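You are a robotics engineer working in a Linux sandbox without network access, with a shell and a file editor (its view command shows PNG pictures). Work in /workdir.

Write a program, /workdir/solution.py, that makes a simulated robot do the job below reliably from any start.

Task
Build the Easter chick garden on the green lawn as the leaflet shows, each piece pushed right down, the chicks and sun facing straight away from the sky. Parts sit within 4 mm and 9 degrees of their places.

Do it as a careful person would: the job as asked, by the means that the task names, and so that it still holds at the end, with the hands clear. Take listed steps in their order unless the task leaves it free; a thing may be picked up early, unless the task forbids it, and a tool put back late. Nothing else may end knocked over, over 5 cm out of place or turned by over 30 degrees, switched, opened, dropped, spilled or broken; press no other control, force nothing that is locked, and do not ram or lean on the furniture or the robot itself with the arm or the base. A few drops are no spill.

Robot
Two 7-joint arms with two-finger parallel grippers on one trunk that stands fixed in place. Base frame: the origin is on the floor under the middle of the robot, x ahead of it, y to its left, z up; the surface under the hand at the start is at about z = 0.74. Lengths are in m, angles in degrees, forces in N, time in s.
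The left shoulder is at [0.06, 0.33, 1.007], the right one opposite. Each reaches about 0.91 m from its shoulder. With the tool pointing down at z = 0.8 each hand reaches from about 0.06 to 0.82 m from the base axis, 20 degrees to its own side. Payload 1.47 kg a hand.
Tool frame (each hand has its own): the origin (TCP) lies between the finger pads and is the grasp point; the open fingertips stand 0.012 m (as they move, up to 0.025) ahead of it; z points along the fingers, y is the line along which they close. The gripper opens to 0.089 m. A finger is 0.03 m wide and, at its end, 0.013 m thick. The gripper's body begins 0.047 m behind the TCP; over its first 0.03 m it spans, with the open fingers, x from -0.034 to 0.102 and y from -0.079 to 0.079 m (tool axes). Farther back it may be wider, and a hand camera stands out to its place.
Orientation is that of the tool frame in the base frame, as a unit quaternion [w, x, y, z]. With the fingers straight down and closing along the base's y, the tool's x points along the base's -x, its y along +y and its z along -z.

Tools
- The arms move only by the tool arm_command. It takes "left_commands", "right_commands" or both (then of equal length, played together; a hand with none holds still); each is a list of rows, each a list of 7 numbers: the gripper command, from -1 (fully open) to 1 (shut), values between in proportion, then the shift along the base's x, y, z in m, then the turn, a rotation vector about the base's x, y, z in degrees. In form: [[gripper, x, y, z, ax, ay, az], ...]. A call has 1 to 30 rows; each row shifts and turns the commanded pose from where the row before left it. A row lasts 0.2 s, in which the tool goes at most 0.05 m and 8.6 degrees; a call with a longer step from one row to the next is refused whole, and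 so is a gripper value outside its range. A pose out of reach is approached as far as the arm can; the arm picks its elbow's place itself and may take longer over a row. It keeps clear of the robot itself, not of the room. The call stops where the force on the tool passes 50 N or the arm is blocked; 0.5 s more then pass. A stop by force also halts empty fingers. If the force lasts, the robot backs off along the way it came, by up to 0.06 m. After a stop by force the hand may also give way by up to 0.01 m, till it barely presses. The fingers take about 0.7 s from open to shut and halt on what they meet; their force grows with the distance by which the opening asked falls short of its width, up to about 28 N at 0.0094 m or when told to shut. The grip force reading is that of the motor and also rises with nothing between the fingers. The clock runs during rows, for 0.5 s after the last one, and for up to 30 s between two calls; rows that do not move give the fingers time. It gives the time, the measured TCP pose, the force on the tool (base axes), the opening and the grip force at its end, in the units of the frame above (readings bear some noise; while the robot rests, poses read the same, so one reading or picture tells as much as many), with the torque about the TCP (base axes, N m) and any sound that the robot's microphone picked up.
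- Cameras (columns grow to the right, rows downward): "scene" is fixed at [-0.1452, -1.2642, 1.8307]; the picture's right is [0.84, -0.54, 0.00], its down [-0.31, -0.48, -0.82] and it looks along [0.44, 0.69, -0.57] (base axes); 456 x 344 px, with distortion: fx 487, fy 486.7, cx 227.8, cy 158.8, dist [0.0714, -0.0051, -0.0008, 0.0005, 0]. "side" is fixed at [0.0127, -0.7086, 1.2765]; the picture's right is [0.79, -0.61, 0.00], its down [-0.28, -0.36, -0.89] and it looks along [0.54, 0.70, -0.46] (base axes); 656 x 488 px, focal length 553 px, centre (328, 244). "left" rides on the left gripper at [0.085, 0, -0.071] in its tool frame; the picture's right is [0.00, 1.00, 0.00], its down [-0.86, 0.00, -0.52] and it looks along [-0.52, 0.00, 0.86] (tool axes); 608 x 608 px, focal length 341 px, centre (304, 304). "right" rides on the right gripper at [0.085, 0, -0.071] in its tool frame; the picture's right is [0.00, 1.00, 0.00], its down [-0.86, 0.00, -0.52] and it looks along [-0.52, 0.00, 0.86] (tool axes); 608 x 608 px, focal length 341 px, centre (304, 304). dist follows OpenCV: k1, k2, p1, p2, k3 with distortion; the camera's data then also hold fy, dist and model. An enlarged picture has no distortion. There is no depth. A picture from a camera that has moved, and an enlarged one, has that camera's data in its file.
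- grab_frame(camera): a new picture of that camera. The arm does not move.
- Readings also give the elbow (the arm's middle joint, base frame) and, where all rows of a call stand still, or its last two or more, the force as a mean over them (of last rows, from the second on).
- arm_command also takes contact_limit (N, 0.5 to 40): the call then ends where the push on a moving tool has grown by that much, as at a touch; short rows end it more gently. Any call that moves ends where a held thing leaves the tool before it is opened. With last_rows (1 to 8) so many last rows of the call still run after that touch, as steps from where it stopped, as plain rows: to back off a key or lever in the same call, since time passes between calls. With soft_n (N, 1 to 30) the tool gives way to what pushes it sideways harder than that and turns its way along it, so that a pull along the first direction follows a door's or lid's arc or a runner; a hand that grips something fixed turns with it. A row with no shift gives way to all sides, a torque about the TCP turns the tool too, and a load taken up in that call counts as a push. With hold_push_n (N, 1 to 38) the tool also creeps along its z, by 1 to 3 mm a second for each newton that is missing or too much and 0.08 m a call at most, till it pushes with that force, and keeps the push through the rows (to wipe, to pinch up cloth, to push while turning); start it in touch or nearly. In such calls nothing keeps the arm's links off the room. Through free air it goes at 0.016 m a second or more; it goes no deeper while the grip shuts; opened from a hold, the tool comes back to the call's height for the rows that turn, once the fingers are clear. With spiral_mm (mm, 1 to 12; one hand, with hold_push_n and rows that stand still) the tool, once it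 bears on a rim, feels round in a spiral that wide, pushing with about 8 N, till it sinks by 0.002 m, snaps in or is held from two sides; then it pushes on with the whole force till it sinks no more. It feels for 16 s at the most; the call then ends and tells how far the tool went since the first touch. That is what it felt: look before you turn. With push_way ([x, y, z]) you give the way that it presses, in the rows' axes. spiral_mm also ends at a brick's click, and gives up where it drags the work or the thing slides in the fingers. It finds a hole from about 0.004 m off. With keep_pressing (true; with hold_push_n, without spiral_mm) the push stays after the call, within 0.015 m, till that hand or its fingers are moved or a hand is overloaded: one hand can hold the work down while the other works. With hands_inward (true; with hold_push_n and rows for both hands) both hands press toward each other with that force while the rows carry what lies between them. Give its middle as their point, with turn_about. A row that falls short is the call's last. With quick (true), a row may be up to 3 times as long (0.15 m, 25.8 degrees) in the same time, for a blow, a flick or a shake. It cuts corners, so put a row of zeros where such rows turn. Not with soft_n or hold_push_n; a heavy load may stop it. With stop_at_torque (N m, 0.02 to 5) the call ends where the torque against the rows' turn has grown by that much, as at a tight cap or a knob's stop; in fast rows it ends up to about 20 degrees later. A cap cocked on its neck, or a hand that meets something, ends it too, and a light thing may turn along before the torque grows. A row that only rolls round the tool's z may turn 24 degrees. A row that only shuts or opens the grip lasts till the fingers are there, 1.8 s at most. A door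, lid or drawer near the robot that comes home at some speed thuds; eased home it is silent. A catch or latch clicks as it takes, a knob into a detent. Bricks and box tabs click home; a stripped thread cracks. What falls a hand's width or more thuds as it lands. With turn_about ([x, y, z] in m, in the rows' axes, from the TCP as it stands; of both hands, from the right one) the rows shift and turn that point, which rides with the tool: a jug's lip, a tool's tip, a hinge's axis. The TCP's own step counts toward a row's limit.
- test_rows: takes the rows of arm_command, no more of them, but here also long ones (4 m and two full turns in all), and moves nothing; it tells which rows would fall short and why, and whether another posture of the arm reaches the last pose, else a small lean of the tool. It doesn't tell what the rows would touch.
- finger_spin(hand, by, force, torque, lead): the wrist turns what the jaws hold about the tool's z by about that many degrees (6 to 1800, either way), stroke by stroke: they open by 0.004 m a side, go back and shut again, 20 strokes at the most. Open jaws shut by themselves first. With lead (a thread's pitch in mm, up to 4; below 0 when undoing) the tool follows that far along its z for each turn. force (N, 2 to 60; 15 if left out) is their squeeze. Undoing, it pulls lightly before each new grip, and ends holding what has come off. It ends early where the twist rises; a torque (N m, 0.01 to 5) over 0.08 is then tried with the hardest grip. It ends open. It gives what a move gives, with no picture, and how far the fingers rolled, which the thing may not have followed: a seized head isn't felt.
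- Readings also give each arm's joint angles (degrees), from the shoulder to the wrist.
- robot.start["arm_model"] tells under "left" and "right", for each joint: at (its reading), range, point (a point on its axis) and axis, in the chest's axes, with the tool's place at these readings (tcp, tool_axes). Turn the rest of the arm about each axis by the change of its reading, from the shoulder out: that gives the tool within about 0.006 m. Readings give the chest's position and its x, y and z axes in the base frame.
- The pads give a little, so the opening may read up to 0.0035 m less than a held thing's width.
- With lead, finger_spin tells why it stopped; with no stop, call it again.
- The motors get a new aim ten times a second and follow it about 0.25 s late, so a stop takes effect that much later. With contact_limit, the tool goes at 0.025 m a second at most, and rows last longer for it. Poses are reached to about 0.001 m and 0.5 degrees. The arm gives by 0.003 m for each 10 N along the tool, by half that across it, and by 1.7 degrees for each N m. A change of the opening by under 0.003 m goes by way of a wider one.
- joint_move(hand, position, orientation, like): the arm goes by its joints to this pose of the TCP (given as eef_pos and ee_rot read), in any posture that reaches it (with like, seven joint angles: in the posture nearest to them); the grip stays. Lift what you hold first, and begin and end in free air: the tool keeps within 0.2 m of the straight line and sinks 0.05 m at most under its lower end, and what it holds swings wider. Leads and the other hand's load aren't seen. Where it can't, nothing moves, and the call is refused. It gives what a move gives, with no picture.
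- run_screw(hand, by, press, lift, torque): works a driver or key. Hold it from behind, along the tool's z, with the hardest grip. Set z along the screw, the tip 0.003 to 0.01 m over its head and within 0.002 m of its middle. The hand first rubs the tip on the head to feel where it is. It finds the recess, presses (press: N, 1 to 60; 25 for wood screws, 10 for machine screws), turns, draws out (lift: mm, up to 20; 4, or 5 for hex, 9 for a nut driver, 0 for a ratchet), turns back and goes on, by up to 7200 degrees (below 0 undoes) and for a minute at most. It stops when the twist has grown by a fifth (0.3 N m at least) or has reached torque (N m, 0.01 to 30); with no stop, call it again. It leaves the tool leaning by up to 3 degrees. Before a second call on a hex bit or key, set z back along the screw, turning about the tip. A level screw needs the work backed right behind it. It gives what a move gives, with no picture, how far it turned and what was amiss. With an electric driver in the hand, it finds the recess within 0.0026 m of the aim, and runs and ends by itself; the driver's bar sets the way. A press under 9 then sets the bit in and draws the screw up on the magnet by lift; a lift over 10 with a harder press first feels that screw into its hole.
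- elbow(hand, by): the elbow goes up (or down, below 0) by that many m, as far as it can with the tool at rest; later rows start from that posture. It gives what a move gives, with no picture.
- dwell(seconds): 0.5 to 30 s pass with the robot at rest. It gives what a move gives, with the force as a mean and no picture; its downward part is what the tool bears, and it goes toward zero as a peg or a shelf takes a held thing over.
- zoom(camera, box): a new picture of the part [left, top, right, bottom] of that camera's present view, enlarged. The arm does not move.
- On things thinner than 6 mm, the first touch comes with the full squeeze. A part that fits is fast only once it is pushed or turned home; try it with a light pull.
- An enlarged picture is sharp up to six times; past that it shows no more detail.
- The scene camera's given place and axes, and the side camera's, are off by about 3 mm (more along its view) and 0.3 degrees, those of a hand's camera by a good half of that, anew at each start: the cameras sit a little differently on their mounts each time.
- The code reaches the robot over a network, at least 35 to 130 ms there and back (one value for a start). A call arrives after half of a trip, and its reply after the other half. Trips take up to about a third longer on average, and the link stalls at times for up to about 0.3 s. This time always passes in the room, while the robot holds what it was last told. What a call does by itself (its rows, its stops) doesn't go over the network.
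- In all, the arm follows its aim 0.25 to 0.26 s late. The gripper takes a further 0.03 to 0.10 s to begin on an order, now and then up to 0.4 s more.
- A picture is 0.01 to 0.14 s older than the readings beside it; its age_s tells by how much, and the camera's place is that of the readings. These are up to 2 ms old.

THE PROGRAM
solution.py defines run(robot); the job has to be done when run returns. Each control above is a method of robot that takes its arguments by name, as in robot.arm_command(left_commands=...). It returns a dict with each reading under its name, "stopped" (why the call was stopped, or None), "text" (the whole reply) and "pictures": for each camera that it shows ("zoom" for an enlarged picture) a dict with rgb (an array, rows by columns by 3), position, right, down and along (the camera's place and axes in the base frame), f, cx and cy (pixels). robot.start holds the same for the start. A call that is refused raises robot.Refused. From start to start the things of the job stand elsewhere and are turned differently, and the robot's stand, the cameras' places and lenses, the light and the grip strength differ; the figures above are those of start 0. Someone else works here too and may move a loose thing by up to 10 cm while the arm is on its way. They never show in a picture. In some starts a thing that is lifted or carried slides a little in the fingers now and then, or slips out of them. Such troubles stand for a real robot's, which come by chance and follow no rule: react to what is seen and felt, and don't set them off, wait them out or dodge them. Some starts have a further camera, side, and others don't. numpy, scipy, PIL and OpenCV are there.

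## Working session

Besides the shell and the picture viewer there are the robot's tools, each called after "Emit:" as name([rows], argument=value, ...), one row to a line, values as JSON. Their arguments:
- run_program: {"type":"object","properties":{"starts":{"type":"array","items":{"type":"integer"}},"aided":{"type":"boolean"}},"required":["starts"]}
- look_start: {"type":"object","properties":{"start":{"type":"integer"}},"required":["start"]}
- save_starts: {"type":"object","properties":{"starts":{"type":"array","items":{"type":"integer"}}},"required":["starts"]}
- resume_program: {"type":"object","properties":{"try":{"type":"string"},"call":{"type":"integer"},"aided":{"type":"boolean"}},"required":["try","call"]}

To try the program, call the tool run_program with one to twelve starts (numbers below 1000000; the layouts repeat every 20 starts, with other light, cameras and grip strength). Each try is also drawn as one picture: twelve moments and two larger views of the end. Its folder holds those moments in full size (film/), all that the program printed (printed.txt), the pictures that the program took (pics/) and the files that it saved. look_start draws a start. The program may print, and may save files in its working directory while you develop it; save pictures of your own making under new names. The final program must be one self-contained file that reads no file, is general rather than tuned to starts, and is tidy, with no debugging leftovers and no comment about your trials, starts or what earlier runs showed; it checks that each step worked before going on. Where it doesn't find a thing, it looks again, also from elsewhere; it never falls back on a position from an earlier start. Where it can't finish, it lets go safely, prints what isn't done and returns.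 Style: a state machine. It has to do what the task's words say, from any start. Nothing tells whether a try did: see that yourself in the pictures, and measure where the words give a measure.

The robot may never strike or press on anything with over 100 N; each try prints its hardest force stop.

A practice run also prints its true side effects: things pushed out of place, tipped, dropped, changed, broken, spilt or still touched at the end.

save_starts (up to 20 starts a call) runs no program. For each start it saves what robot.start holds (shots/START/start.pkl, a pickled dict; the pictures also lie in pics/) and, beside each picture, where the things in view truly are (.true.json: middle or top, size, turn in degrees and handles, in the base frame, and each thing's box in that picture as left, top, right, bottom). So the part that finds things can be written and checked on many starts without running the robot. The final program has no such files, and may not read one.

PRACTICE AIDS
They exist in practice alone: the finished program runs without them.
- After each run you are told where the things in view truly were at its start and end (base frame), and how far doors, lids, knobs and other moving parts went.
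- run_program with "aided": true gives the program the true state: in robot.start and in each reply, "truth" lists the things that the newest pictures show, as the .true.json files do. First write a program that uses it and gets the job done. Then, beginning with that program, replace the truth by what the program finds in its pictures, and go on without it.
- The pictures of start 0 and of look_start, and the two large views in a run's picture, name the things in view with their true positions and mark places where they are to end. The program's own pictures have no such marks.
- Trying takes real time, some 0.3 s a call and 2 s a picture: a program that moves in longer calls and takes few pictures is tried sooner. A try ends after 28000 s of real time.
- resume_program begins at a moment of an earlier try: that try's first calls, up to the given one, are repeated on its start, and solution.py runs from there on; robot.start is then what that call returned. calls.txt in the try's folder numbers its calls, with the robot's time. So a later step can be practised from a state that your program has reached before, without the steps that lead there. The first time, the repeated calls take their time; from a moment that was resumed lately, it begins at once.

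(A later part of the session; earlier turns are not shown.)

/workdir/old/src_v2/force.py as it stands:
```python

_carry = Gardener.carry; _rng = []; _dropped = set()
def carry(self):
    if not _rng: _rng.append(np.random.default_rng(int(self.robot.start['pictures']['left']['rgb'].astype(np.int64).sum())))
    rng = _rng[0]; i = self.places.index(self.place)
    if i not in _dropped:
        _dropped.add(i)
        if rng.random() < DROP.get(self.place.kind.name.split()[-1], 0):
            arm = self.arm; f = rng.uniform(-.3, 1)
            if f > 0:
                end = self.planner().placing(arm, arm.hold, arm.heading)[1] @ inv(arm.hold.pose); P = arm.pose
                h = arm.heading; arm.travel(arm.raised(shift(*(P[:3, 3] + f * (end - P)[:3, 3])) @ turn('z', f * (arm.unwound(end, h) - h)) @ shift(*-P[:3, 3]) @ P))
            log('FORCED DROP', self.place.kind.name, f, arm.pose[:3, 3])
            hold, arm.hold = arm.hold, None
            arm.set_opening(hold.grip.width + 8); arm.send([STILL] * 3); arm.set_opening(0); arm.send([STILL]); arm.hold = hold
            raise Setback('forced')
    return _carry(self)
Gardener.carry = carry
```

Emit:
run_program(starts=[54,55,56,57,58,59,60,61], aided=true)

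```text
start 54: the program ran to its end; ended at 2129 s after 896 calls; force stops 0; side effects: none; picture: runs/018_start54/film.png
truly, at the start (base frame, m): sky backdrop middle [0.58, 0.367, 0.822], turned 0.0 degrees; foam sun middle [0.71, 0.215, 0.825], turned -90.0 degrees; picket panel middle [0.655, 0.321, 0.787], turned 0.0 degrees; picket panel middle [0.505, 0.321, 0.787], turned 0.0 degrees; picket panel middle [0.655, 0.276, 0.787], turned 0.0 degrees; picket panel middle [0.505, 0.276, 0.787], turned 0.0 degrees; card wicket middle [0.639, 0.215, 0.787], turned -90.0 degrees; raffia nest middle [0.55, 0.212, 0.772], turned -90.0 degrees; striped egg middle [0.46, 0.212, 0.783], turned -90.0 degrees; foam tulip middle [0.456, -0.405, 0.787], turned -90.0 degrees; foam tulip middle [0.58, -0.405, 0.787], turned -90.0 degrees; foam tulip middle [0.704, -0.405, 0.787], turned -90.0 degrees; foam tulip middle [0.518, -0.405, 0.787], turned -90.0 degrees; foam tulip middle [0.642, -0.405, 0.787], turned -90.0 degrees; chick body middle [0.471, -0.261, 0.783], turned -70.0 degrees; chick head middle [0.466, -0.337, 0.776], turned -120.0 degrees
truly, at the end (base frame, m): sky backdrop middle [0.643, -0.024, 0.835], turned -90.0 degrees; foam sun middle [0.613, -0.132, 0.838], turned 90.0 degrees; picket panel middle [0.539, -0.172, 0.8], turned 0.0 degrees; picket panel middle [0.447, -0.112, 0.8], turned -90.0 degrees; picket panel middle [0.54, 0.124, 0.8], turned 0.0 degrees; picket panel middle [0.447, 0.064, 0.8], turned -90.0 degrees; card wicket middle [0.446, -0.024, 0.8], turned -90.0 degrees; raffia nest middle [0.595, -0.02, 0.785], turned -91.0 degrees; striped egg middle [0.595, -0.02, 0.81], turned -56.0 degrees; foam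 tulip middle [0.485, -0.136, 0.8], turned -27.0 degrees; foam tulip middle [0.608, 0.038, 0.8], turned -90.0 degrees; foam tulip middle [0.605, -0.079, 0.8], turned -44.0 degrees; foam tulip middle [0.485, 0.087, 0.8], turned -90.0 degrees; foam tulip middle [0.606, 0.088, 0.8], turned -90.0 degrees; chick body middle [0.541, -0.097, 0.796], turned -90.0 degrees; chick head middle [0.535, -0.096, 0.833], turned -90.0 degrees
Setback in carry: forced
Setback in restore: the right arm fell short
Setback in carry: forced
Not done: the chick head at [-72.  -5.] on the lawn
end 2128.9 setbacks ['forced', 'the right arm fell short', 'forced']

start 55: the program ran to its end; ended at 2417 s after 1023 calls; force stops 0; side effects: none; picture: runs/018_start55/film.png
truly, at the start (base frame, m): sky backdrop middle [0.58, 0.367, 0.822], turned 0.0 degrees; foam sun middle [0.71, 0.215, 0.825], turned -90.0 degrees; picket panel middle [0.655, 0.321, 0.787], turned 0.0 degrees; picket panel middle [0.505, 0.321, 0.787], turned 0.0 degrees; picket panel middle [0.655, 0.276, 0.787], turned 0.0 degrees; picket panel middle [0.505, 0.276, 0.787], turned 0.0 degrees; card wicket middle [0.639, 0.215, 0.787], turned -90.0 degrees; raffia nest middle [0.55, 0.212, 0.772], turned -90.0 degrees; striped egg middle [0.46, 0.212, 0.783], turned -90.0 degrees; foam tulip middle [0.456, -0.405, 0.787], turned -90.0 degrees; foam tulip middle [0.58, -0.405, 0.787], turned -90.0 degrees; foam tulip middle [0.704, -0.405, 0.787], turned -90.0 degrees; foam tulip middle [0.518, -0.405, 0.787], turned -90.0 degrees; foam tulip middle [0.642, -0.405, 0.787], turned -90.0 degrees; chick body middle [0.471, -0.261, 0.783], turned -70.0 degrees; chick head middle [0.466, -0.337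, 0.776], turned -120.0 degrees
truly, at the end (base frame, m): sky backdrop middle [0.647, -0.025, 0.835], turned -90.0 degrees; foam sun middle [0.613, -0.133, 0.838], turned -90.0 degrees; picket panel middle [0.54, -0.173, 0.8], turned 0.0 degrees; picket panel middle [0.448, -0.114, 0.8], turned 90.0 degrees; picket panel middle [0.54, 0.123, 0.8], turned 0.0 degrees; picket panel middle [0.449, 0.063, 0.8], turned -90.0 degrees; card wicket middle [0.448, -0.026, 0.8], turned -90.0 degrees; raffia nest middle [0.595, -0.022, 0.785], turned -91.0 degrees; striped egg middle [0.595, -0.022, 0.81], turned 15.0 degrees; foam tulip middle [0.486, -0.138, 0.8], turned -90.0 degrees; foam tulip middle [0.608, 0.037, 0.8], turned -90.0 degrees; foam tulip middle [0.606, -0.08, 0.8], turned -90.0 degrees; foam tulip middle [0.486, 0.087, 0.8], turned -90.0 degrees; foam tulip middle [0.606, 0.087, 0.8], turned -119.0 degrees; chick body middle [0.542, -0.097, 0.796], turned -89.0 degrees; chick head middle [0.536, -0.096, 0.833], turned -90.0 degrees
Setback in carry: forced
Setback in pick: the fingers did not close on the piece as they should
Setback in carry: forced
Setback in carry: forced
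Setback in pick: the fingers did not close on the piece as they should
end 2416.9 setbacks ['forced', 'the fingers did not close on the piece as they sho', 'forced', 'forced', 'the fingers did not close on the piece as they sho']

start 56: the program ran to its end; ended at 4072 s after 1662 calls; force stops 0; side effects: garden egg on the floor; picture: runs/018_start56/film.png
truly, at the start (base frame, m): sky backdrop middle [0.58, 0.367, 0.822], turned 0.0 degrees; foam sun middle [0.71, 0.215, 0.825], turned -90.0 degrees; picket panel middle [0.655, 0.321, 0.787], turned 0.0 degrees; picket panel middle [0.505, 0.321, 0.787], turned 0.0 degrees; picket panel middle [0.655, 0.276, 0.787], turned 0.0 degrees; picket panel middle [0.505, 0.276, 0.787], turned 0.0 degrees; card wicket middle [0.639, 0.215, 0.787], turned -90.0 degrees; raffia nest middle [0.55, 0.212, 0.772], turned -90.0 degrees; striped egg middle [0.46, 0.212, 0.783], turned -90.0 degrees; foam tulip middle [0.456, -0.405, 0.787], turned -90.0 degrees; foam tulip middle [0.58, -0.405, 0.787], turned -90.0 degrees; foam tulip middle [0.704, -0.405, 0.787], turned -90.0 degrees; foam tulip middle [0.518, -0.405, 0.787], turned -90.0 degrees; foam tulip middle [0.642, -0.405, 0.787], turned -90.0 degrees; chick body middle [0.471, -0.261, 0.783], turned -70.0 degrees; chick head middle [0.466, -0.337, 0.776], turned -120.0 degrees
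truly, at the end (base frame, m): sky backdrop middle [0.643, -0.024, 0.835], turned -90.0 degrees; foam sun middle [0.613, -0.132, 0.838], turned -89.0 degrees; picket panel middle [0.54, -0.172, 0.8], turned 0.0 degrees; picket panel middle [0.447, -0.112, 0.8], turned 90.0 degrees; picket panel middle [0.54, 0.124, 0.8], turned 0.0 degrees; picket panel middle [0.447, 0.064, 0.8], turned 90.0 degrees; card wicket middle [0.447, -0.024, 0.8], turned -90.0 degrees; raffia nest middle [0.595, -0.02, 0.785], turned 90.0 degrees; striped egg middle [0.221, 0.218, 0.025], turned -98.0 degrees; foam tulip middle [0.483, -0.136, 0.8], turned -90.0 degrees; foam tulip middle [0.608, 0.038, 0.8], turned -113.0 degrees; foam tulip middle [0.604, -0.079, 0.8], turned -90.0 degrees; foam tulip middle [0.485, 0.088, 0.8], turned -57.0 degrees; foam tulip middle [0.606, 0.088, 0.8], turned -75.0 degrees; chick body middle [0.541, -0.096, 0.796], turned -90.0 degrees; chick head middle [0.535, -0.095, 0.833], turned -90.0 degrees
Setback in carry: forced
Setback in find: the egg was not found
Setback in find: the egg was not found
Setback in carry: forced
Setback in carry: forced
Setback in carry: forced
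Not done: the egg at [-4. 50.] on the lawn
end 4071.6 setbacks ['forced', 'the egg was not found', 'the egg was not found', 'forced', 'forced', 'forced']

start 57: the program ran to its end; ended at 1849 s after 817 calls; force stops 0; side effects: none; picture: runs/018_start57/film.png
truly, at the start (base frame, m): sky backdrop middle [0.58, 0.367, 0.822], turned 0.0 degrees; foam sun middle [0.71, 0.215, 0.825], turned -90.0 degrees; picket panel middle [0.655, 0.321, 0.787], turned 0.0 degrees; picket panel middle [0.505, 0.321, 0.787], turned 0.0 degrees; picket panel middle [0.655, 0.276, 0.787], turned 0.0 degrees; picket panel middle [0.505, 0.276, 0.787], turned 0.0 degrees; card wicket middle [0.639, 0.215, 0.787], turned -90.0 degrees; raffia nest middle [0.55, 0.212, 0.772], turned -90.0 degrees; striped egg middle [0.46, 0.212, 0.783], turned -90.0 degrees; foam tulip middle [0.456, -0.405, 0.787], turned -90.0 degrees; foam tulip middle [0.58, -0.405, 0.787], turned -90.0 degrees; foam tulip middle [0.704, -0.405, 0.787], turned -90.0 degrees; foam tulip middle [0.518, -0.405, 0.787], turned -90.0 degrees; foam tulip middle [0.642, -0.405, 0.787], turned -90.0 degrees; chick body middle [0.471, -0.261, 0.783], turned -70.0 degrees; chick head middle [0.466, -0.337, 0.776], turned -120.0 degrees
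truly, at the end (base frame, m): sky backdrop middle [0.643, -0.024, 0.835], turned -90.0 degrees; foam sun middle [0.613, -0.133, 0.838], turned -90.0 degrees; picket panel middle [0.539, -0.173, 0.8], turned 0.0 degrees; picket panel middle [0.448, -0.112, 0.8], turned -90.0 degrees; picket panel middle [0.54, 0.124, 0.8], turned 0.0 degrees; picket panel middle [0.449, 0.063, 0.8], turned 90.0 degrees; card wicket middle [0.446, -0.025, 0.8], turned 90.0 degrees; raffia nest middle [0.596, -0.02, 0.785], turned -92.0 degrees; striped egg middle [0.596, -0.02, 0.81], turned -90.0 degrees; foam tulip middle [0.485, -0.136, 0.8], turned -90.0 degrees; foam tulip middle [0.607, 0.038, 0.8], turned -90.0 degrees; foam tulip middle [0.607, -0.081, 0.8], turned -90.0 degrees; foam tulip middle [0.485, 0.087, 0.8], turned -90.0 degrees; foam tulip middle [0.605, 0.087, 0.8], turned -90.0 degrees; chick body middle [0.542, -0.097, 0.796], turned -90.0 degrees; chick head middle [0.535, -0.097, 0.833], turned -90.0 degrees
Setback in carry: forced
Setback in carry: forced
Setback in carry: forced
end 1848.5 setbacks ['forced', 'forced', 'forced']

start 58: the program ran to its end; ended at 2867 s after 1290 calls; force stops 0; side effects: none; picture: runs/018_start58/film.png
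truly, at the start (base frame, m): sky backdrop middle [0.58, 0.367, 0.822], turned 0.0 degrees; foam sun middle [0.71, 0.215, 0.825], turned -90.0 degrees; picket panel middle [0.655, 0.321, 0.787], turned 0.0 degrees; picket panel middle [0.505, 0.321, 0.787], turned 0.0 degrees; picket panel middle [0.655, 0.276, 0.787], turned 0.0 degrees; picket panel middle [0.505, 0.276, 0.787], turned 0.0 degrees; card wicket middle [0.639, 0.215, 0.787], turned -90.0 degrees; raffia nest middle [0.55, 0.212, 0.772], turned -90.0 degrees; striped egg middle [0.46, 0.212, 0.783], turned -90.0 degrees; foam tulip middle [0.456, -0.405, 0.787], turned -90.0 degrees; foam tulip middle [0.58, -0.405, 0.787], turned -90.0 degrees; foam tulip middle [0.704, -0.405, 0.787], turned -90.0 degrees; foam tulip middle [0.518, -0.405, 0.787], turned -90.0 degrees; foam tulip middle [0.642, -0.405, 0.787], turned -90.0 degrees; chick body middle [0.471, -0.262, 0.783], turned -70.0 degrees; chick head middle [0.466, -0.338, 0.776], turned -120.0 degrees
truly, at the end (base frame, m): sky backdrop middle [0.644, -0.023, 0.835], turned -90.0 degrees; foam sun middle [0.614, -0.131, 0.838], turned 90.0 degrees; picket panel middle [0.54, -0.171, 0.8], turned 0.0 degrees; picket panel middle [0.447, -0.111, 0.8], turned -90.0 degrees; picket panel middle [0.54, 0.123, 0.8], turned 0.0 degrees; picket panel middle [0.449, 0.065, 0.8], turned -90.0 degrees; card wicket middle [0.448, -0.024, 0.8], turned -90.0 degrees; raffia nest middle [0.595, -0.02, 0.785], turned -87.0 degrees; striped egg middle [0.596, -0.02, 0.81], turned -136.0 degrees; foam tulip middle [0.485, -0.135, 0.8], turned -90.0 degrees; foam tulip middle [0.609, 0.039, 0.8], turned -90.0 degrees; foam tulip middle [0.605, -0.079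, 0.8], turned -72.0 degrees; foam tulip middle [0.487, 0.09, 0.8], turned -45.0 degrees; foam tulip middle [0.604, 0.09, 0.8], turned -91.0 degrees; chick body middle [0.541, -0.095, 0.796], turned -89.0 degrees; chick head middle [0.535, -0.095, 0.833], turned -90.0 degrees
Setback in carry: forced
Setback in carry: forced
Setback in pick: the piece has left the fingers
Setback in pick: the fingers met something on the way down
Setback in pick: the piece has left the fingers
end 2866.5 setbacks ['forced', 'forced', 'the piece has left the fingers', 'the fingers met something on the way down', 'the piece has left the fingers']

start 59: the program ran to its end; ended at 2748 s after 1080 calls; force stops 0; side effects: none; picture: runs/018_start59/film.png
truly, at the start (base frame, m): sky backdrop middle [0.58, 0.367, 0.822], turned 0.0 degrees; foam sun middle [0.71, 0.215, 0.825], turned -90.0 degrees; picket panel middle [0.655, 0.321, 0.787], turned 0.0 degrees; picket panel middle [0.505, 0.321, 0.787], turned 0.0 degrees; picket panel middle [0.655, 0.276, 0.787], turned 0.0 degrees; picket panel middle [0.505, 0.276, 0.787], turned 0.0 degrees; card wicket middle [0.639, 0.215, 0.787], turned -90.0 degrees; raffia nest middle [0.55, 0.212, 0.772], turned -90.0 degrees; striped egg middle [0.46, 0.212, 0.783], turned -90.0 degrees; foam tulip middle [0.456, -0.405, 0.787], turned -90.0 degrees; foam tulip middle [0.58, -0.405, 0.787], turned -90.0 degrees; foam tulip middle [0.704, -0.405, 0.787], turned -90.0 degrees; foam tulip middle [0.518, -0.405, 0.787], turned -90.0 degrees; foam tulip middle [0.642, -0.405, 0.787], turned -90.0 degrees; chick body middle [0.471, -0.261, 0.783], turned -70.0 degrees; chick head middle [0.466, -0.337, 0.776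], turned -120.0 degrees
truly, at the end (base frame, m): sky backdrop middle [0.646, -0.025, 0.835], turned -90.0 degrees; foam sun middle [0.613, -0.134, 0.838], turned -90.0 degrees; picket panel middle [0.54, -0.174, 0.8], turned 0.0 degrees; picket panel middle [0.447, -0.114, 0.8], turned -90.0 degrees; picket panel middle [0.54, 0.122, 0.8], turned 0.0 degrees; picket panel middle [0.446, 0.062, 0.8], turned -90.0 degrees; card wicket middle [0.445, -0.026, 0.8], turned 90.0 degrees; raffia nest middle [0.595, -0.021, 0.785], turned 155.0 degrees; striped egg middle [0.595, -0.021, 0.81], turned -90.0 degrees; foam tulip middle [0.485, -0.137, 0.8], turned -90.0 degrees; foam tulip middle [0.606, 0.036, 0.8], turned 105.0 degrees; foam tulip middle [0.605, -0.08, 0.8], turned -110.0 degrees; foam tulip middle [0.483, 0.088, 0.8], turned -90.0 degrees; foam tulip middle [0.605, 0.087, 0.8], turned -90.0 degrees; chick body middle [0.541, -0.097, 0.796], turned -90.0 degrees; chick head middle [0.535, -0.097, 0.833], turned -89.0 degrees
Setback in carry: forced
Setback in carry: forced
Setback in carry: forced
Setback in carry: forced
Setback in carry: forced
Setback in carry: forced
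Setback in carry: forced
Not done: the chick head at [  0. -40.] on the lawn
end 2748.2 setbacks ['forced', 'forced', 'forced', 'forced', 'forced', 'forced', 'forced']

start 60: the program ran to its end; ended at 2012 s after 811 calls; force stops 0; side effects: none; picture: runs/018_start60/film.png
truly, at the start (base frame, m): sky backdrop middle [0.58, 0.367, 0.822], turned 0.0 degrees; foam sun middle [0.71, 0.215, 0.825], turned -90.0 degrees; picket panel middle [0.655, 0.321, 0.787], turned 0.0 degrees; picket panel middle [0.505, 0.321, 0.787], turned 0.0 degrees; picket panel middle [0.655, 0.276, 0.787], turned 0.0 degrees; picket panel middle [0.505, 0.276, 0.787], turned 0.0 degrees; card wicket middle [0.639, 0.215, 0.787], turned -90.0 degrees; raffia nest middle [0.55, 0.212, 0.772], turned -90.0 degrees; striped egg middle [0.46, 0.212, 0.783], turned -90.0 degrees; foam tulip middle [0.456, -0.405, 0.787], turned -90.0 degrees; foam tulip middle [0.58, -0.405, 0.787], turned -90.0 degrees; foam tulip middle [0.704, -0.405, 0.787], turned -90.0 degrees; foam tulip middle [0.518, -0.405, 0.787], turned -90.0 degrees; foam tulip middle [0.642, -0.405, 0.787], turned -90.0 degrees; chick body middle [0.471, -0.261, 0.783], turned -70.0 degrees; chick head middle [0.466, -0.337, 0.776], turned -120.0 degrees
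truly, at the end (base frame, m): sky backdrop middle [0.643, -0.024, 0.835], turned -90.0 degrees; foam sun middle [0.613, -0.133, 0.838], turned -90.0 degrees; picket panel middle [0.54, -0.172, 0.8], turned 0.0 degrees; picket panel middle [0.449, -0.113, 0.8], turned 90.0 degrees; picket panel middle [0.54, 0.124, 0.8], turned 0.0 degrees; picket panel middle [0.447, 0.064, 0.8], turned -90.0 degrees; card wicket middle [0.447, -0.024, 0.8], turned -90.0 degrees; raffia nest middle [0.595, -0.02, 0.785], turned 158.0 degrees; striped egg middle [0.595, -0.02, 0.81], turned -90.0 degrees; foam tulip middle [0.485, -0.137, 0.8], turned -90.0 degrees; foam tulip middle [0.607, 0.037, 0.8], turned -90.0 degrees; foam tulip middle [0.606, -0.08, 0.8], turned -90.0 degrees; foam tulip middle [0.485, 0.087, 0.8], turned -90.0 degrees; foam tulip middle [0.605, 0.087, 0.8], turned 152.0 degrees; chick body middle [0.541, -0.096, 0.796], turned -90.0 degrees; chick head middle [0.466, -0.337, 0.776], turned -120.0 degrees
Setback in carry: forced
Setback in carry: forced
Setback in carry: forced
Setback in carry: forced
Setback in carry: forced
Not done: the chick body at [72. -5.] on the lawn
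Not done: the chick head at [-72.  -5.] on the lawn
Not done: the chick head at [72. -5.] on the lawn
end 2011.5 setbacks ['forced', 'forced', 'forced', 'forced', 'forced']

start 61: the program ran to its end; ended at 4911 s after 1763 calls; force stops 0; side effects: none; picture: runs/018_start61/film.png
truly, at the start (base frame, m): sky backdrop middle [0.58, 0.367, 0.822], turned 0.0 degrees; foam sun middle [0.71, 0.215, 0.825], turned -90.0 degrees; picket panel middle [0.655, 0.321, 0.787], turned 0.0 degrees; picket panel middle [0.505, 0.321, 0.787], turned 0.0 degrees; picket panel middle [0.655, 0.276, 0.787], turned 0.0 degrees; picket panel middle [0.505, 0.276, 0.787], turned 0.0 degrees; card wicket middle [0.639, 0.215, 0.787], turned -90.0 degrees; raffia nest middle [0.55, 0.212, 0.772], turned -90.0 degrees; striped egg middle [0.46, 0.212, 0.783], turned -90.0 degrees; foam tulip middle [0.456, -0.405, 0.787], turned -90.0 degrees; foam tulip middle [0.58, -0.405, 0.787], turned -90.0 degrees; foam tulip middle [0.704, -0.405, 0.787], turned -90.0 degrees; foam tulip middle [0.518, -0.405, 0.787], turned -90.0 degrees; foam tulip middle [0.642, -0.405, 0.787], turned -90.0 degrees; chick body middle [0.471, -0.261, 0.783], turned -70.0 degrees; chick head middle [0.466, -0.337, 0.776], turned -120.0 degrees
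truly, at the end (base frame, m): sky backdrop middle [0.649, -0.044, 0.835], turned -90.0 degrees; foam sun middle [0.616, -0.152, 0.838], turned -89.0 degrees; picket panel middle [0.543, -0.193, 0.8], turned -180.0 degrees; picket panel middle [0.449, 0.043, 0.8], turned 90.0 degrees; picket panel middle [0.541, 0.105, 0.8], turned 0.0 degrees; picket panel middle [0.445, 0.044, 0.816], turned 90.0 degrees; card wicket middle [0.449, -0.045, 0.8], turned -90.0 degrees; raffia nest middle [0.597, -0.041, 0.785], turned -91.0 degrees; striped egg middle [0.597, -0.041, 0.81], turned -90.0 degrees; foam tulip middle [0.489, -0.159, 0.8], turned -90.0 degrees; foam tulip middle [0.608, 0.016, 0.8], turned -89.0 degrees; foam tulip middle [0.607, -0.101, 0.8], turned -89.0 degrees; foam tulip middle [0.486, 0.065, 0.8], turned -89.0 degrees; foam tulip middle [0.608, 0.068, 0.8], turned 63.0 degrees; chick body middle [0.544, -0.117, 0.796], turned -87.0 degrees; chick head middle [0.537, -0.116, 0.833], turned -89.0 degrees
Setback in carry: forced
Setback in carry: forced
Setback in carry: forced
Setback in pick: the fingers did not close on the piece as they should
Setback in pick: the fingers did not close on the piece as they should
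Setback in find: the fence panel was not found
Setback in pick: the fingers did not close on the piece as they should
Setback in pick: the fingers did not close on the piece as they should
Setback in pick: the fingers did not close on the piece as they should
Setback in pick: the fingers did not close on the piece as they should
Setback in pick: the fingers did not close on the piece as they should
Setback in pick: the fingers did not close on the piece as they should
Setback in carry: forced
Not done: the fence panel at [ 88. -98.] on the lawn
end 4911.4 setbacks ['forced', 'forced', 'forced', 'the fingers did not close on the piece as they sho', 'the fingers did not close on the piece as they sho', 'the fence panel was not found', 'the fingers did not close on the piece as they sho', 'the fingers did not close on the piece as they sho', 'the fingers did not close on the piece as they sho', 'the fingers did not close on the piece as they sho', 'the fingers did not close on the piece as they sho', 'the fingers did not close on the piece as they sho', 'forced']
```

```bash
cd /workdir; ls; ls runs | tail -30; wc -l src/*.py; cat build.sh
```

```text
__pycache__
an1.py
an2.py
an3.py
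an4.py
best4.pkl
build.sh
dev
lib0.py
lib1.py
mont.py
old
pics
pp.sh
runs
shots
solution.py
src
start0
sv.py
sv2.py
v
013_start34
013_start35
013_start36
013_start37
013_start38
013_start39
014_start40
014_start41
015_start40
015_start41
016_start42
016_start43
016_start44
017_start45
017_start46
017_start47
017_start48
017_start49
017_start50
017_start51
017_start52
017_start53
018_start54
018_start55
018_start56
018_start57
018_start58
018_start59
018_start60
018_start61
   49 src/dbg.py
   27 src/force.py
  108 src/p1.py
  224 src/p2.py
  317 src/p3.py
  184 src/p4.py
  312 src/p5.py
  246 src/p6.py
  495 src/p7.py
 1962 total
cd /workdir && cat src/p[1-9].py src/dbg.py > solution.py
if [ -n "$1" ]; then echo "DROP = dict($1)" >> solution.py; cat src/force.py >> solution.py; fi
python -m py_compile solution.py && wc -l solution.py
```

```bash
cd /workdir; cat src/p1.py src/p2.py
```

```text
"""Builds the Easter chick garden.

Lengths are in mm, angles in degrees, and a pose is a 4 x 4 matrix in the base frame.
"""
import itertools
from collections import namedtuple
from contextlib import suppress
from dataclasses import dataclass
from functools import cached_property, lru_cache
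from operator import itemgetter

import cv2
import numpy as np
from numpy.linalg import inv, norm
from scipy import ndimage
from scipy.optimize import least_squares
from scipy.spatial import ConvexHull, cKDTree
from scipy.spatial.transform import Rotation

first = itemgetter(0)


# ---------------------------------------------------------------- poses

def shift(x=0, y=0, z=0):
    pose = np.eye(4)
    pose[:3, 3] = x, y, z
    return pose


def spin(vector):
    pose = np.eye(4)
    pose[:3, :3] = Rotation.from_rotvec(vector, degrees=True).as_matrix()
    return pose


def turn(axis, angle):
    return spin(np.eye(3)['xyz'.index(axis)] * angle)


def twist(six):
    return shift(*six[:3]) @ spin(six[3:6])


def moved(pose, offsets):
    """The pose, shifted by each of the offsets."""
    poses = np.repeat(pose[None], len(offsets), axis=0)
    poses[:, :3, 3] += offsets
    return poses


def rotvec(pose):
    return Rotation.from_matrix(pose[:3, :3]).as_rotvec(degrees=True)


def apply(pose, points):
    return np.asarray(points) @ pose[:3, :3].T + pose[:3, 3]


def unit(vectors):
    return vectors / norm(vectors, axis=-1, keepdims=True)


def wrap(angle, period=360):
    return (angle + period / 2) % period - period / 2


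def yaw_of(pose):
    """The turn about z that is left when the lean is taken out."""
    return np.degrees(np.arctan2(pose[1, 0] - pose[0, 1], pose[0, 0] + pose[1, 1]))


def lean_of(pose):
    return np.degrees(np.arccos(np.clip(pose[2, 2], -1, 1)))


def is_near(pose, other, distance, angle):
    miss = inv(pose) @ other
    return norm(miss[:3, 3]) < distance and norm(rotvec(miss)) < angle


def swing(pose, point, start, end):
    """The pose, turned about one of its points so that its direction start comes to lie along end."""
    start = pose[:3, :3] @ start
    axis = np.cross(start, end)
    angle = np.degrees(np.arctan2(norm(axis), start @ end))
    pivot = shift(*apply(pose, point))
    return pivot @ spin(axis * angle / (norm(axis) + 1e-12)) @ inv(pivot) @ pose


def upright(pose, point):
    return swing(pose, point, (0, 0, 1), (0, 0, 1))


def span(half, step):
    return np.arange(-int(half / step), int(half / step) + 1) * step


def grid(xs, ys, zs):
    return np.array(list(itertools.product(xs, ys, zs)), float)


def dome(count, lowest):
    """Directions spread evenly over the part of a sphere above z = lowest."""
    ups, angles = np.linspace(lowest, 1, count, endpoint=False), np.arange(count) * np.pi * (3 - 5 ** .5)
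    return np.c_[np.sqrt(1 - ups ** 2) * np.cos(angles), np.sqrt(1 - ups ** 2) * np.sin(angles), ups]


# ---------------------------------------------------------------- the kit

PLAIN = ''   # the colour of parts that pictures are not asked about


class Solid:
    """A thing made of convex parts, each given as (colour, corners)."""

    def __init__(self, parts):
        hulls = [ConvexHull(corners) for _, corners in parts]
        faces = [np.unique(hull.equations.round(6), axis=0) for hull in hulls]
        self.colours = np.array([colour for colour, _ in parts])
        self.parts = [hull.points[hull.vertices] for hull in hulls]
        self.corners = np.vstack(self.parts)
        self.low, self.high = self.corners.min(0), self.corners.max(0)
        self.middle, self.radius = (self.low + self.high) / 2, norm(self.high - self.low) / 2
        self.faces = np.vstack(faces)
        self.first_face = np.cumsum([0] + [len(f) for f in faces[:-1]])
        self.hulls = hulls

    def cast(self, pose, eye, rays):
        """How far each ray (row) goes till it meets each part (column)."""
        slope = rays @ pose[:3, :3] @ self.faces[:, :3].T
        reach = -(self.faces @ np.r_[apply(inv(pose), eye), 1]) / (slope + 1e-12)
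        enter = np.maximum.reduceat(np.where(slope < 0, reach, 0), self.first_face, axis=1)
        leave = np.minimum.reduceat(np.where(slope >= 0, reach, np.inf), self.first_face, axis=1)
        return np.where(enter < leave, enter, np.inf)

    @cached_property
    def skin(self):
        """Points spread over the outer surface, as {colour: (points, normals)}."""
        dice, skin = np.random.default_rng(0), {}
        for colour in sorted(set(self.colours)):
            hulls = [hull for hull, c in zip(self.hulls, self.colours) if c == colour]
            facets = np.vstack([hull.points[hull.simplices] for hull in hulls])
            normals = np.vstack([hull.equations[:, :3] for hull in hulls])
            area = norm(np.cross(facets[:, 1] - facets[:, 0], facets[:, 2] - facets[:, 0]), axis=1)
            drawn = dice.choice(len(area), 2000, p=area / area.sum())
            points = np.einsum('nk,nkd->nd', dice.dirichlet((1, 1, 1), 2000), facets[drawn])
            depth = (points + .01 * normals[drawn]) @ self.faces[:, :3].T + self.faces[:, 3]
            outer = np.maximum.reduceat(depth, self.first_face, axis=1).min(1) > 0
            skin[colour] = points[outer], normals[drawn][outer]
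        return skin

    @cached_property
    def cloud(self):
        """The outer surface, thinned to a point every few mm."""
        points = np.vstack([self.corners] + [points for points, _ in self.skin.values()])
        return points[np.unique((points / 4).round(), axis=0, return_index=True)[1]]


def lathe(*profile, sides=20):
    angles = np.arange(sides) * 2 * np.pi / sides
    return np.array([(r * np.cos(a), r * np.sin(a), z) for z, r in profile for a in angles])


def ball(centre, radius, lowest=-90):
    angles = np.radians(np.linspace(lowest, 90, 9))
    return lathe(*zip(radius * np.sin(angles), radius * np.cos(angles))) + centre


def peg(depth, top=1):
    return lathe((-depth, 1.7), (2.5 - depth, 3), (top, 3), sides=12)


def plate(outline, faces):
    return np.array([(x, y, z) for x, z in outline for y in faces], float)


def picket(x, half, top, taper, blunt, faces):
    return plate([(x + side * dx, z) for side in (-1, 1)
                  for dx, z in ((half, 1), (half, top - taper), (blunt, top))], faces)


def pair(colour, corners):
    return [(colour, np.array(corners) * (side, 1, 1)) for side in (-1, 1)]


Grip = namedtuple('Grip', 'point axis width')   # where the fingers close, along what, and on how much
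THIN = 10                                       # what is thinner lies flat against the pads


def across(height, width, angles=range(0, 180, 15)):
    """Grips across a piece's upright axis, turned by these angles from y."""
    return [Grip((0, 0, height), turn('z', angle)[:3, 1], width) for angle in angles]


def through(height, width):
    """Grips from all sides on a ball whose middle is at that height."""
    return [Grip((0, 0, height), axis, width) for axis in dome(80, 0)]


def on_faces(thickness, *spots):
    return [Grip((x, 0, z), (0, 1, 0), thickness) for x, z in spots]


@dataclass(eq=False)
class Kind:
    """A sort of piece. Its origin lies where it is seated; z is up and it faces along -y."""
    name: str
    solid: Solid
    grips: list             # for a piece that stands in a hole or slot
    spare_grips: list       # for one that does not
    period: int = 0         # turn after which it looks the same; 0 if round
    flat: bool = False      # stands on a tab in a slot, not on a peg

    @property
    def depth(self):
        return -self.solid.low[2]

    @property
    def colour(self):
        return self.solid.colours[0]

    @property
    def core(self):
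        """The middle of what has its main colour."""
        return self.solid.skin[self.colour][0].mean(0)

    def twin(self, pose, near):
        """Of the poses in which it looks as in the given one, that with the least turn from near."""
        angle = yaw_of(inv(pose) @ near)
        return pose @ turn('z', angle - wrap(angle, self.period) if self.period else angle)


def tulip(colour):
    blossom = lathe((28, 3), (31, 8.5), (37, 11.2), (46, 11.2), (54, 9.5))
    solid = Solid([(colour, blossom), ('stem', peg(16, 29))])
    return Kind(colour + ' tulip', solid, across(43.5, 22), across(42, 22) + across(10, 6))


RED, PURPLE, PINK = tulip('red'), tulip('purple'), tulip('pink')
NEST = Kind('nest', Solid([
    ('raffia', lathe((0, 16), (4, 22), (8, 25.5), (17, 25.5), (21, 23.5))),
    ('wood', peg(14))]), across(15, 50), across(13, 50) + across(-9, 6))
EGG = Kind('egg', Solid([
    ('blue', lathe((0, 8), (4, 11.5), (9, 14), (15, 15), (22, 14.4), (28, 12.8), (33, 10.2),
                   (37, 6.8), (39.3, 3.5), (40.2, 0))),
    ('wood', peg(9.7))]), across(25, 30), across(18, 30) + across(10, 30))
SUN = Kind('sun', Solid([
    ('gold', apply(shift(z=100) @ turn('x', 90), lathe((-4, 19.5), (4, 19.5)))),
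    *[('gold', apply(shift(z=100) @ turn('y', angle), plate([(-4, 18), (4, 18), (0, 28.5)], (-1, 1))))
      for angle in range(0, 360, 30)],
    ('green', lathe((0, 11), (3, 11), (7, 9), (10, 4))),
    ('wood', peg(14, 82))]), on_faces(8, (0, 102)), on_faces(8, (0, 102)) + across(45, 6), 180)
SKY = Kind('sky', Solid([
    ('blue', grid((-125, 125), (-2.5, 2.5), (-16, 124))),
    ('green', grid((-125, 125), (-2.55, -2.5), (-16, 11))),
    (PLAIN, grid((-125, 125), (-2.55, -2.5), (11, 21)))]), on_faces(5, (0, 108)),
    on_faces(5, (0, 108), (-70, 108), (70, 108), (-110, 54), (110, 54), (0, 0)), 360, True)
BODY = Kind('chick body', Solid([
    ('yellow', lathe((0, 12), (4, 16.3), (10, 19.5), (18, 20.7), (26, 19.8), (33, 17.2),
                     (39, 13), (44.3, 7.8))),
    *pair('yellow', [(x, y, z) for x in (21, 23)
                     for y, z in ((-9.5, 20), (-6, 27), (2, 29.5), (19, 20), (-2, 12.5), (-7, 14))]),
    ('yellow', [(x, y, z) for x in (-2, 2) for y, z in ((16, 20), (16, 29), (30, 34.5), (30, 32))]),
    *pair('orange', [(x, y, z) for z in (0, 2) for x, y in ((6.5, -10), (11.3, -21), (18.7, -23))]),
    *pair('orange', [(x, y, z) for z in (0, 2) for x, y in ((6.5, -10), (11.3, -21), (6.5, -26.5))]),
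    ('wood', peg(13.7))]), across(23.5, 46, [90]),
    across(20, 46, [90]) + through(20, 43) + across(-9, 6), 360)
HEAD = Kind('chick head', Solid([
    ('yellow', ball((0, 0, 13.3), 15.9, -57)),
    ('orange', [(-4.8, -14.5, 12.3), (4.8, -14.5, 12.3), (0, -14.5, 7.5), (0, -14.5, 17.1),
                (0, -25.5, 12.3)]),
    *pair(PLAIN, ball((7.4, -11, 20.3), 3.4)),
    ('wood', peg(13))]), across(16.5, 31, [75, 90, 105]), through(13.3, 31) + across(-9, 6), 360)
WICKET = Kind('wicket', Solid([
    *[('pink', picket(x, 5, top, 4, 2, (-1.5, 1.5))) for x, top in ((-18, 47), (-6, 55), (6, 55), (18, 47))],
    ('pink', grid((-23, 23), (-1.5, 1.5), (-16, 1)))]), on_faces(3, (0, 45)),
    on_faces(3, (0, 45), (-12, 20), (12, 20), (0, -5)) + across(2, 46, [90]), 180, True)
PANEL = Kind('fence panel', Solid([
    *[(colour, picket(x, 6, 55, 8, 0, faces)) for x in np.linspace(-49, 49, 6)
      for colour, faces in (('light', (-1.5, -1.4)), ('light', (1.4, 1.5)), ('dark', (-1.4, 1.4)))],
    *[('light', grid((-49, 49), (-1.5, 1.5), rail)) for rail in ((11, 18), (31, 38))],
    (PLAIN, grid((-55, 55), (-1.5, 1.5), (-16, 1)))]), on_faces(3, (0, 43.5)),
    on_faces(3, (0, 43.5), (-39, 43.5), (39, 43.5), (-44, 24), (44, 24), (0, -5), (-44, -5), (44, -5))
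    + [Grip((x, 0, 19.5), (0, 0, 1), 71) for x in (-39.2, 0, 39.2)], 180, True)

# The leaflet, step by step: piece, its place in the lawn's frame (the sky is toward +y), its turn.
LEAFLET = [
    (NEST, (-4, 50, 0), 0), (EGG, (-4, 50, 13.5), 0), (SUN, (108, 68, 0), 0), (SKY, (0, 98, 0), 0),
    (RED, (-112, 60, 0), 0), (PURPLE, (-62, 62, 0), 0), (PINK, (55, 60, 0), 0),
    (PURPLE, (-112, -60, 0), 0), (RED, (112, -60, 0), 0),
    (BODY, (-72, -5, 0), 0), (BODY, (72, -5, 0), 0), (BODY, (0, -40, 0), 0),
    (HEAD, (-72, -5, 44.3), 0), (HEAD, (72, -5, 44.3), 0), (HEAD, (0, -40, 44.3), 0),
    (WICKET, (0, -98, 0), 0), (PANEL, (-88, -98, 0), 0), (PANEL, (88, -98, 0), 0),
    (PANEL, (-148, -5, 0), 90), (PANEL, (148, -5, 0), 90)]
HOLES = np.array([place for kind, place, _ in LEAFLET if not kind.flat and place[2] == 0], float)
LAWN_SIZE = np.array([320, 220])
TABLE_HEIGHT, LAWN_HEIGHT, TRAY_HEIGHT = 740, 40, 27


# ---------------------------------------------------------------- the hands

def fingertip(gap):
    """How far the fingertips stand ahead of the tool's origin."""
    return np.interp(gap, (30, 50, 70, 89), (25, 23.5, 19.5, 12))


@lru_cache(maxsize=None)
def hand_boxes(gap):
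    """The gripper and wrist as boxes in the tool frame, each (low corner, high corner)."""
    half, tip = gap / 2, fingertip(gap)
    fingers = [((-16, half, tip - 39), (16, half + 6.5, tip)),
               ((-8, half, tip - 39), (8, half + 13, tip - 6)),
               ((-14, half, -47), (14, half + 32, tip - 39)),
               ((-7, 50, -88), (7, 87, -42))]
    boxes = [np.sort(np.array(box) * (1, side, 1), axis=0) for box in fingers for side in (-1, 1)]
    return np.array(boxes + [((-26, -50, -150), (26, 50, -47)), ((-38, -50, -260), (38, 50, -75)),
                             ((-57, -30, -119), (-32, 30, -82)), ((30, -13, -99), (111, 13, -65)),
                             ((-110, -110, -300), (110, 110, -200))])


@lru_cache(maxsize=None)
def hand_corners(gap):
    return np.vstack([grid(*box.T) for box in hand_boxes(gap)])


@lru_cache(maxsize=None)
def hand_solid(gap, boxes=9):
    """The first so many boxes of the gripper: two are the pads, nine may stand in a camera's way."""
    return Solid([(PLAIN, grid(*box.T)) for box in hand_boxes(gap)[:boxes]])
```

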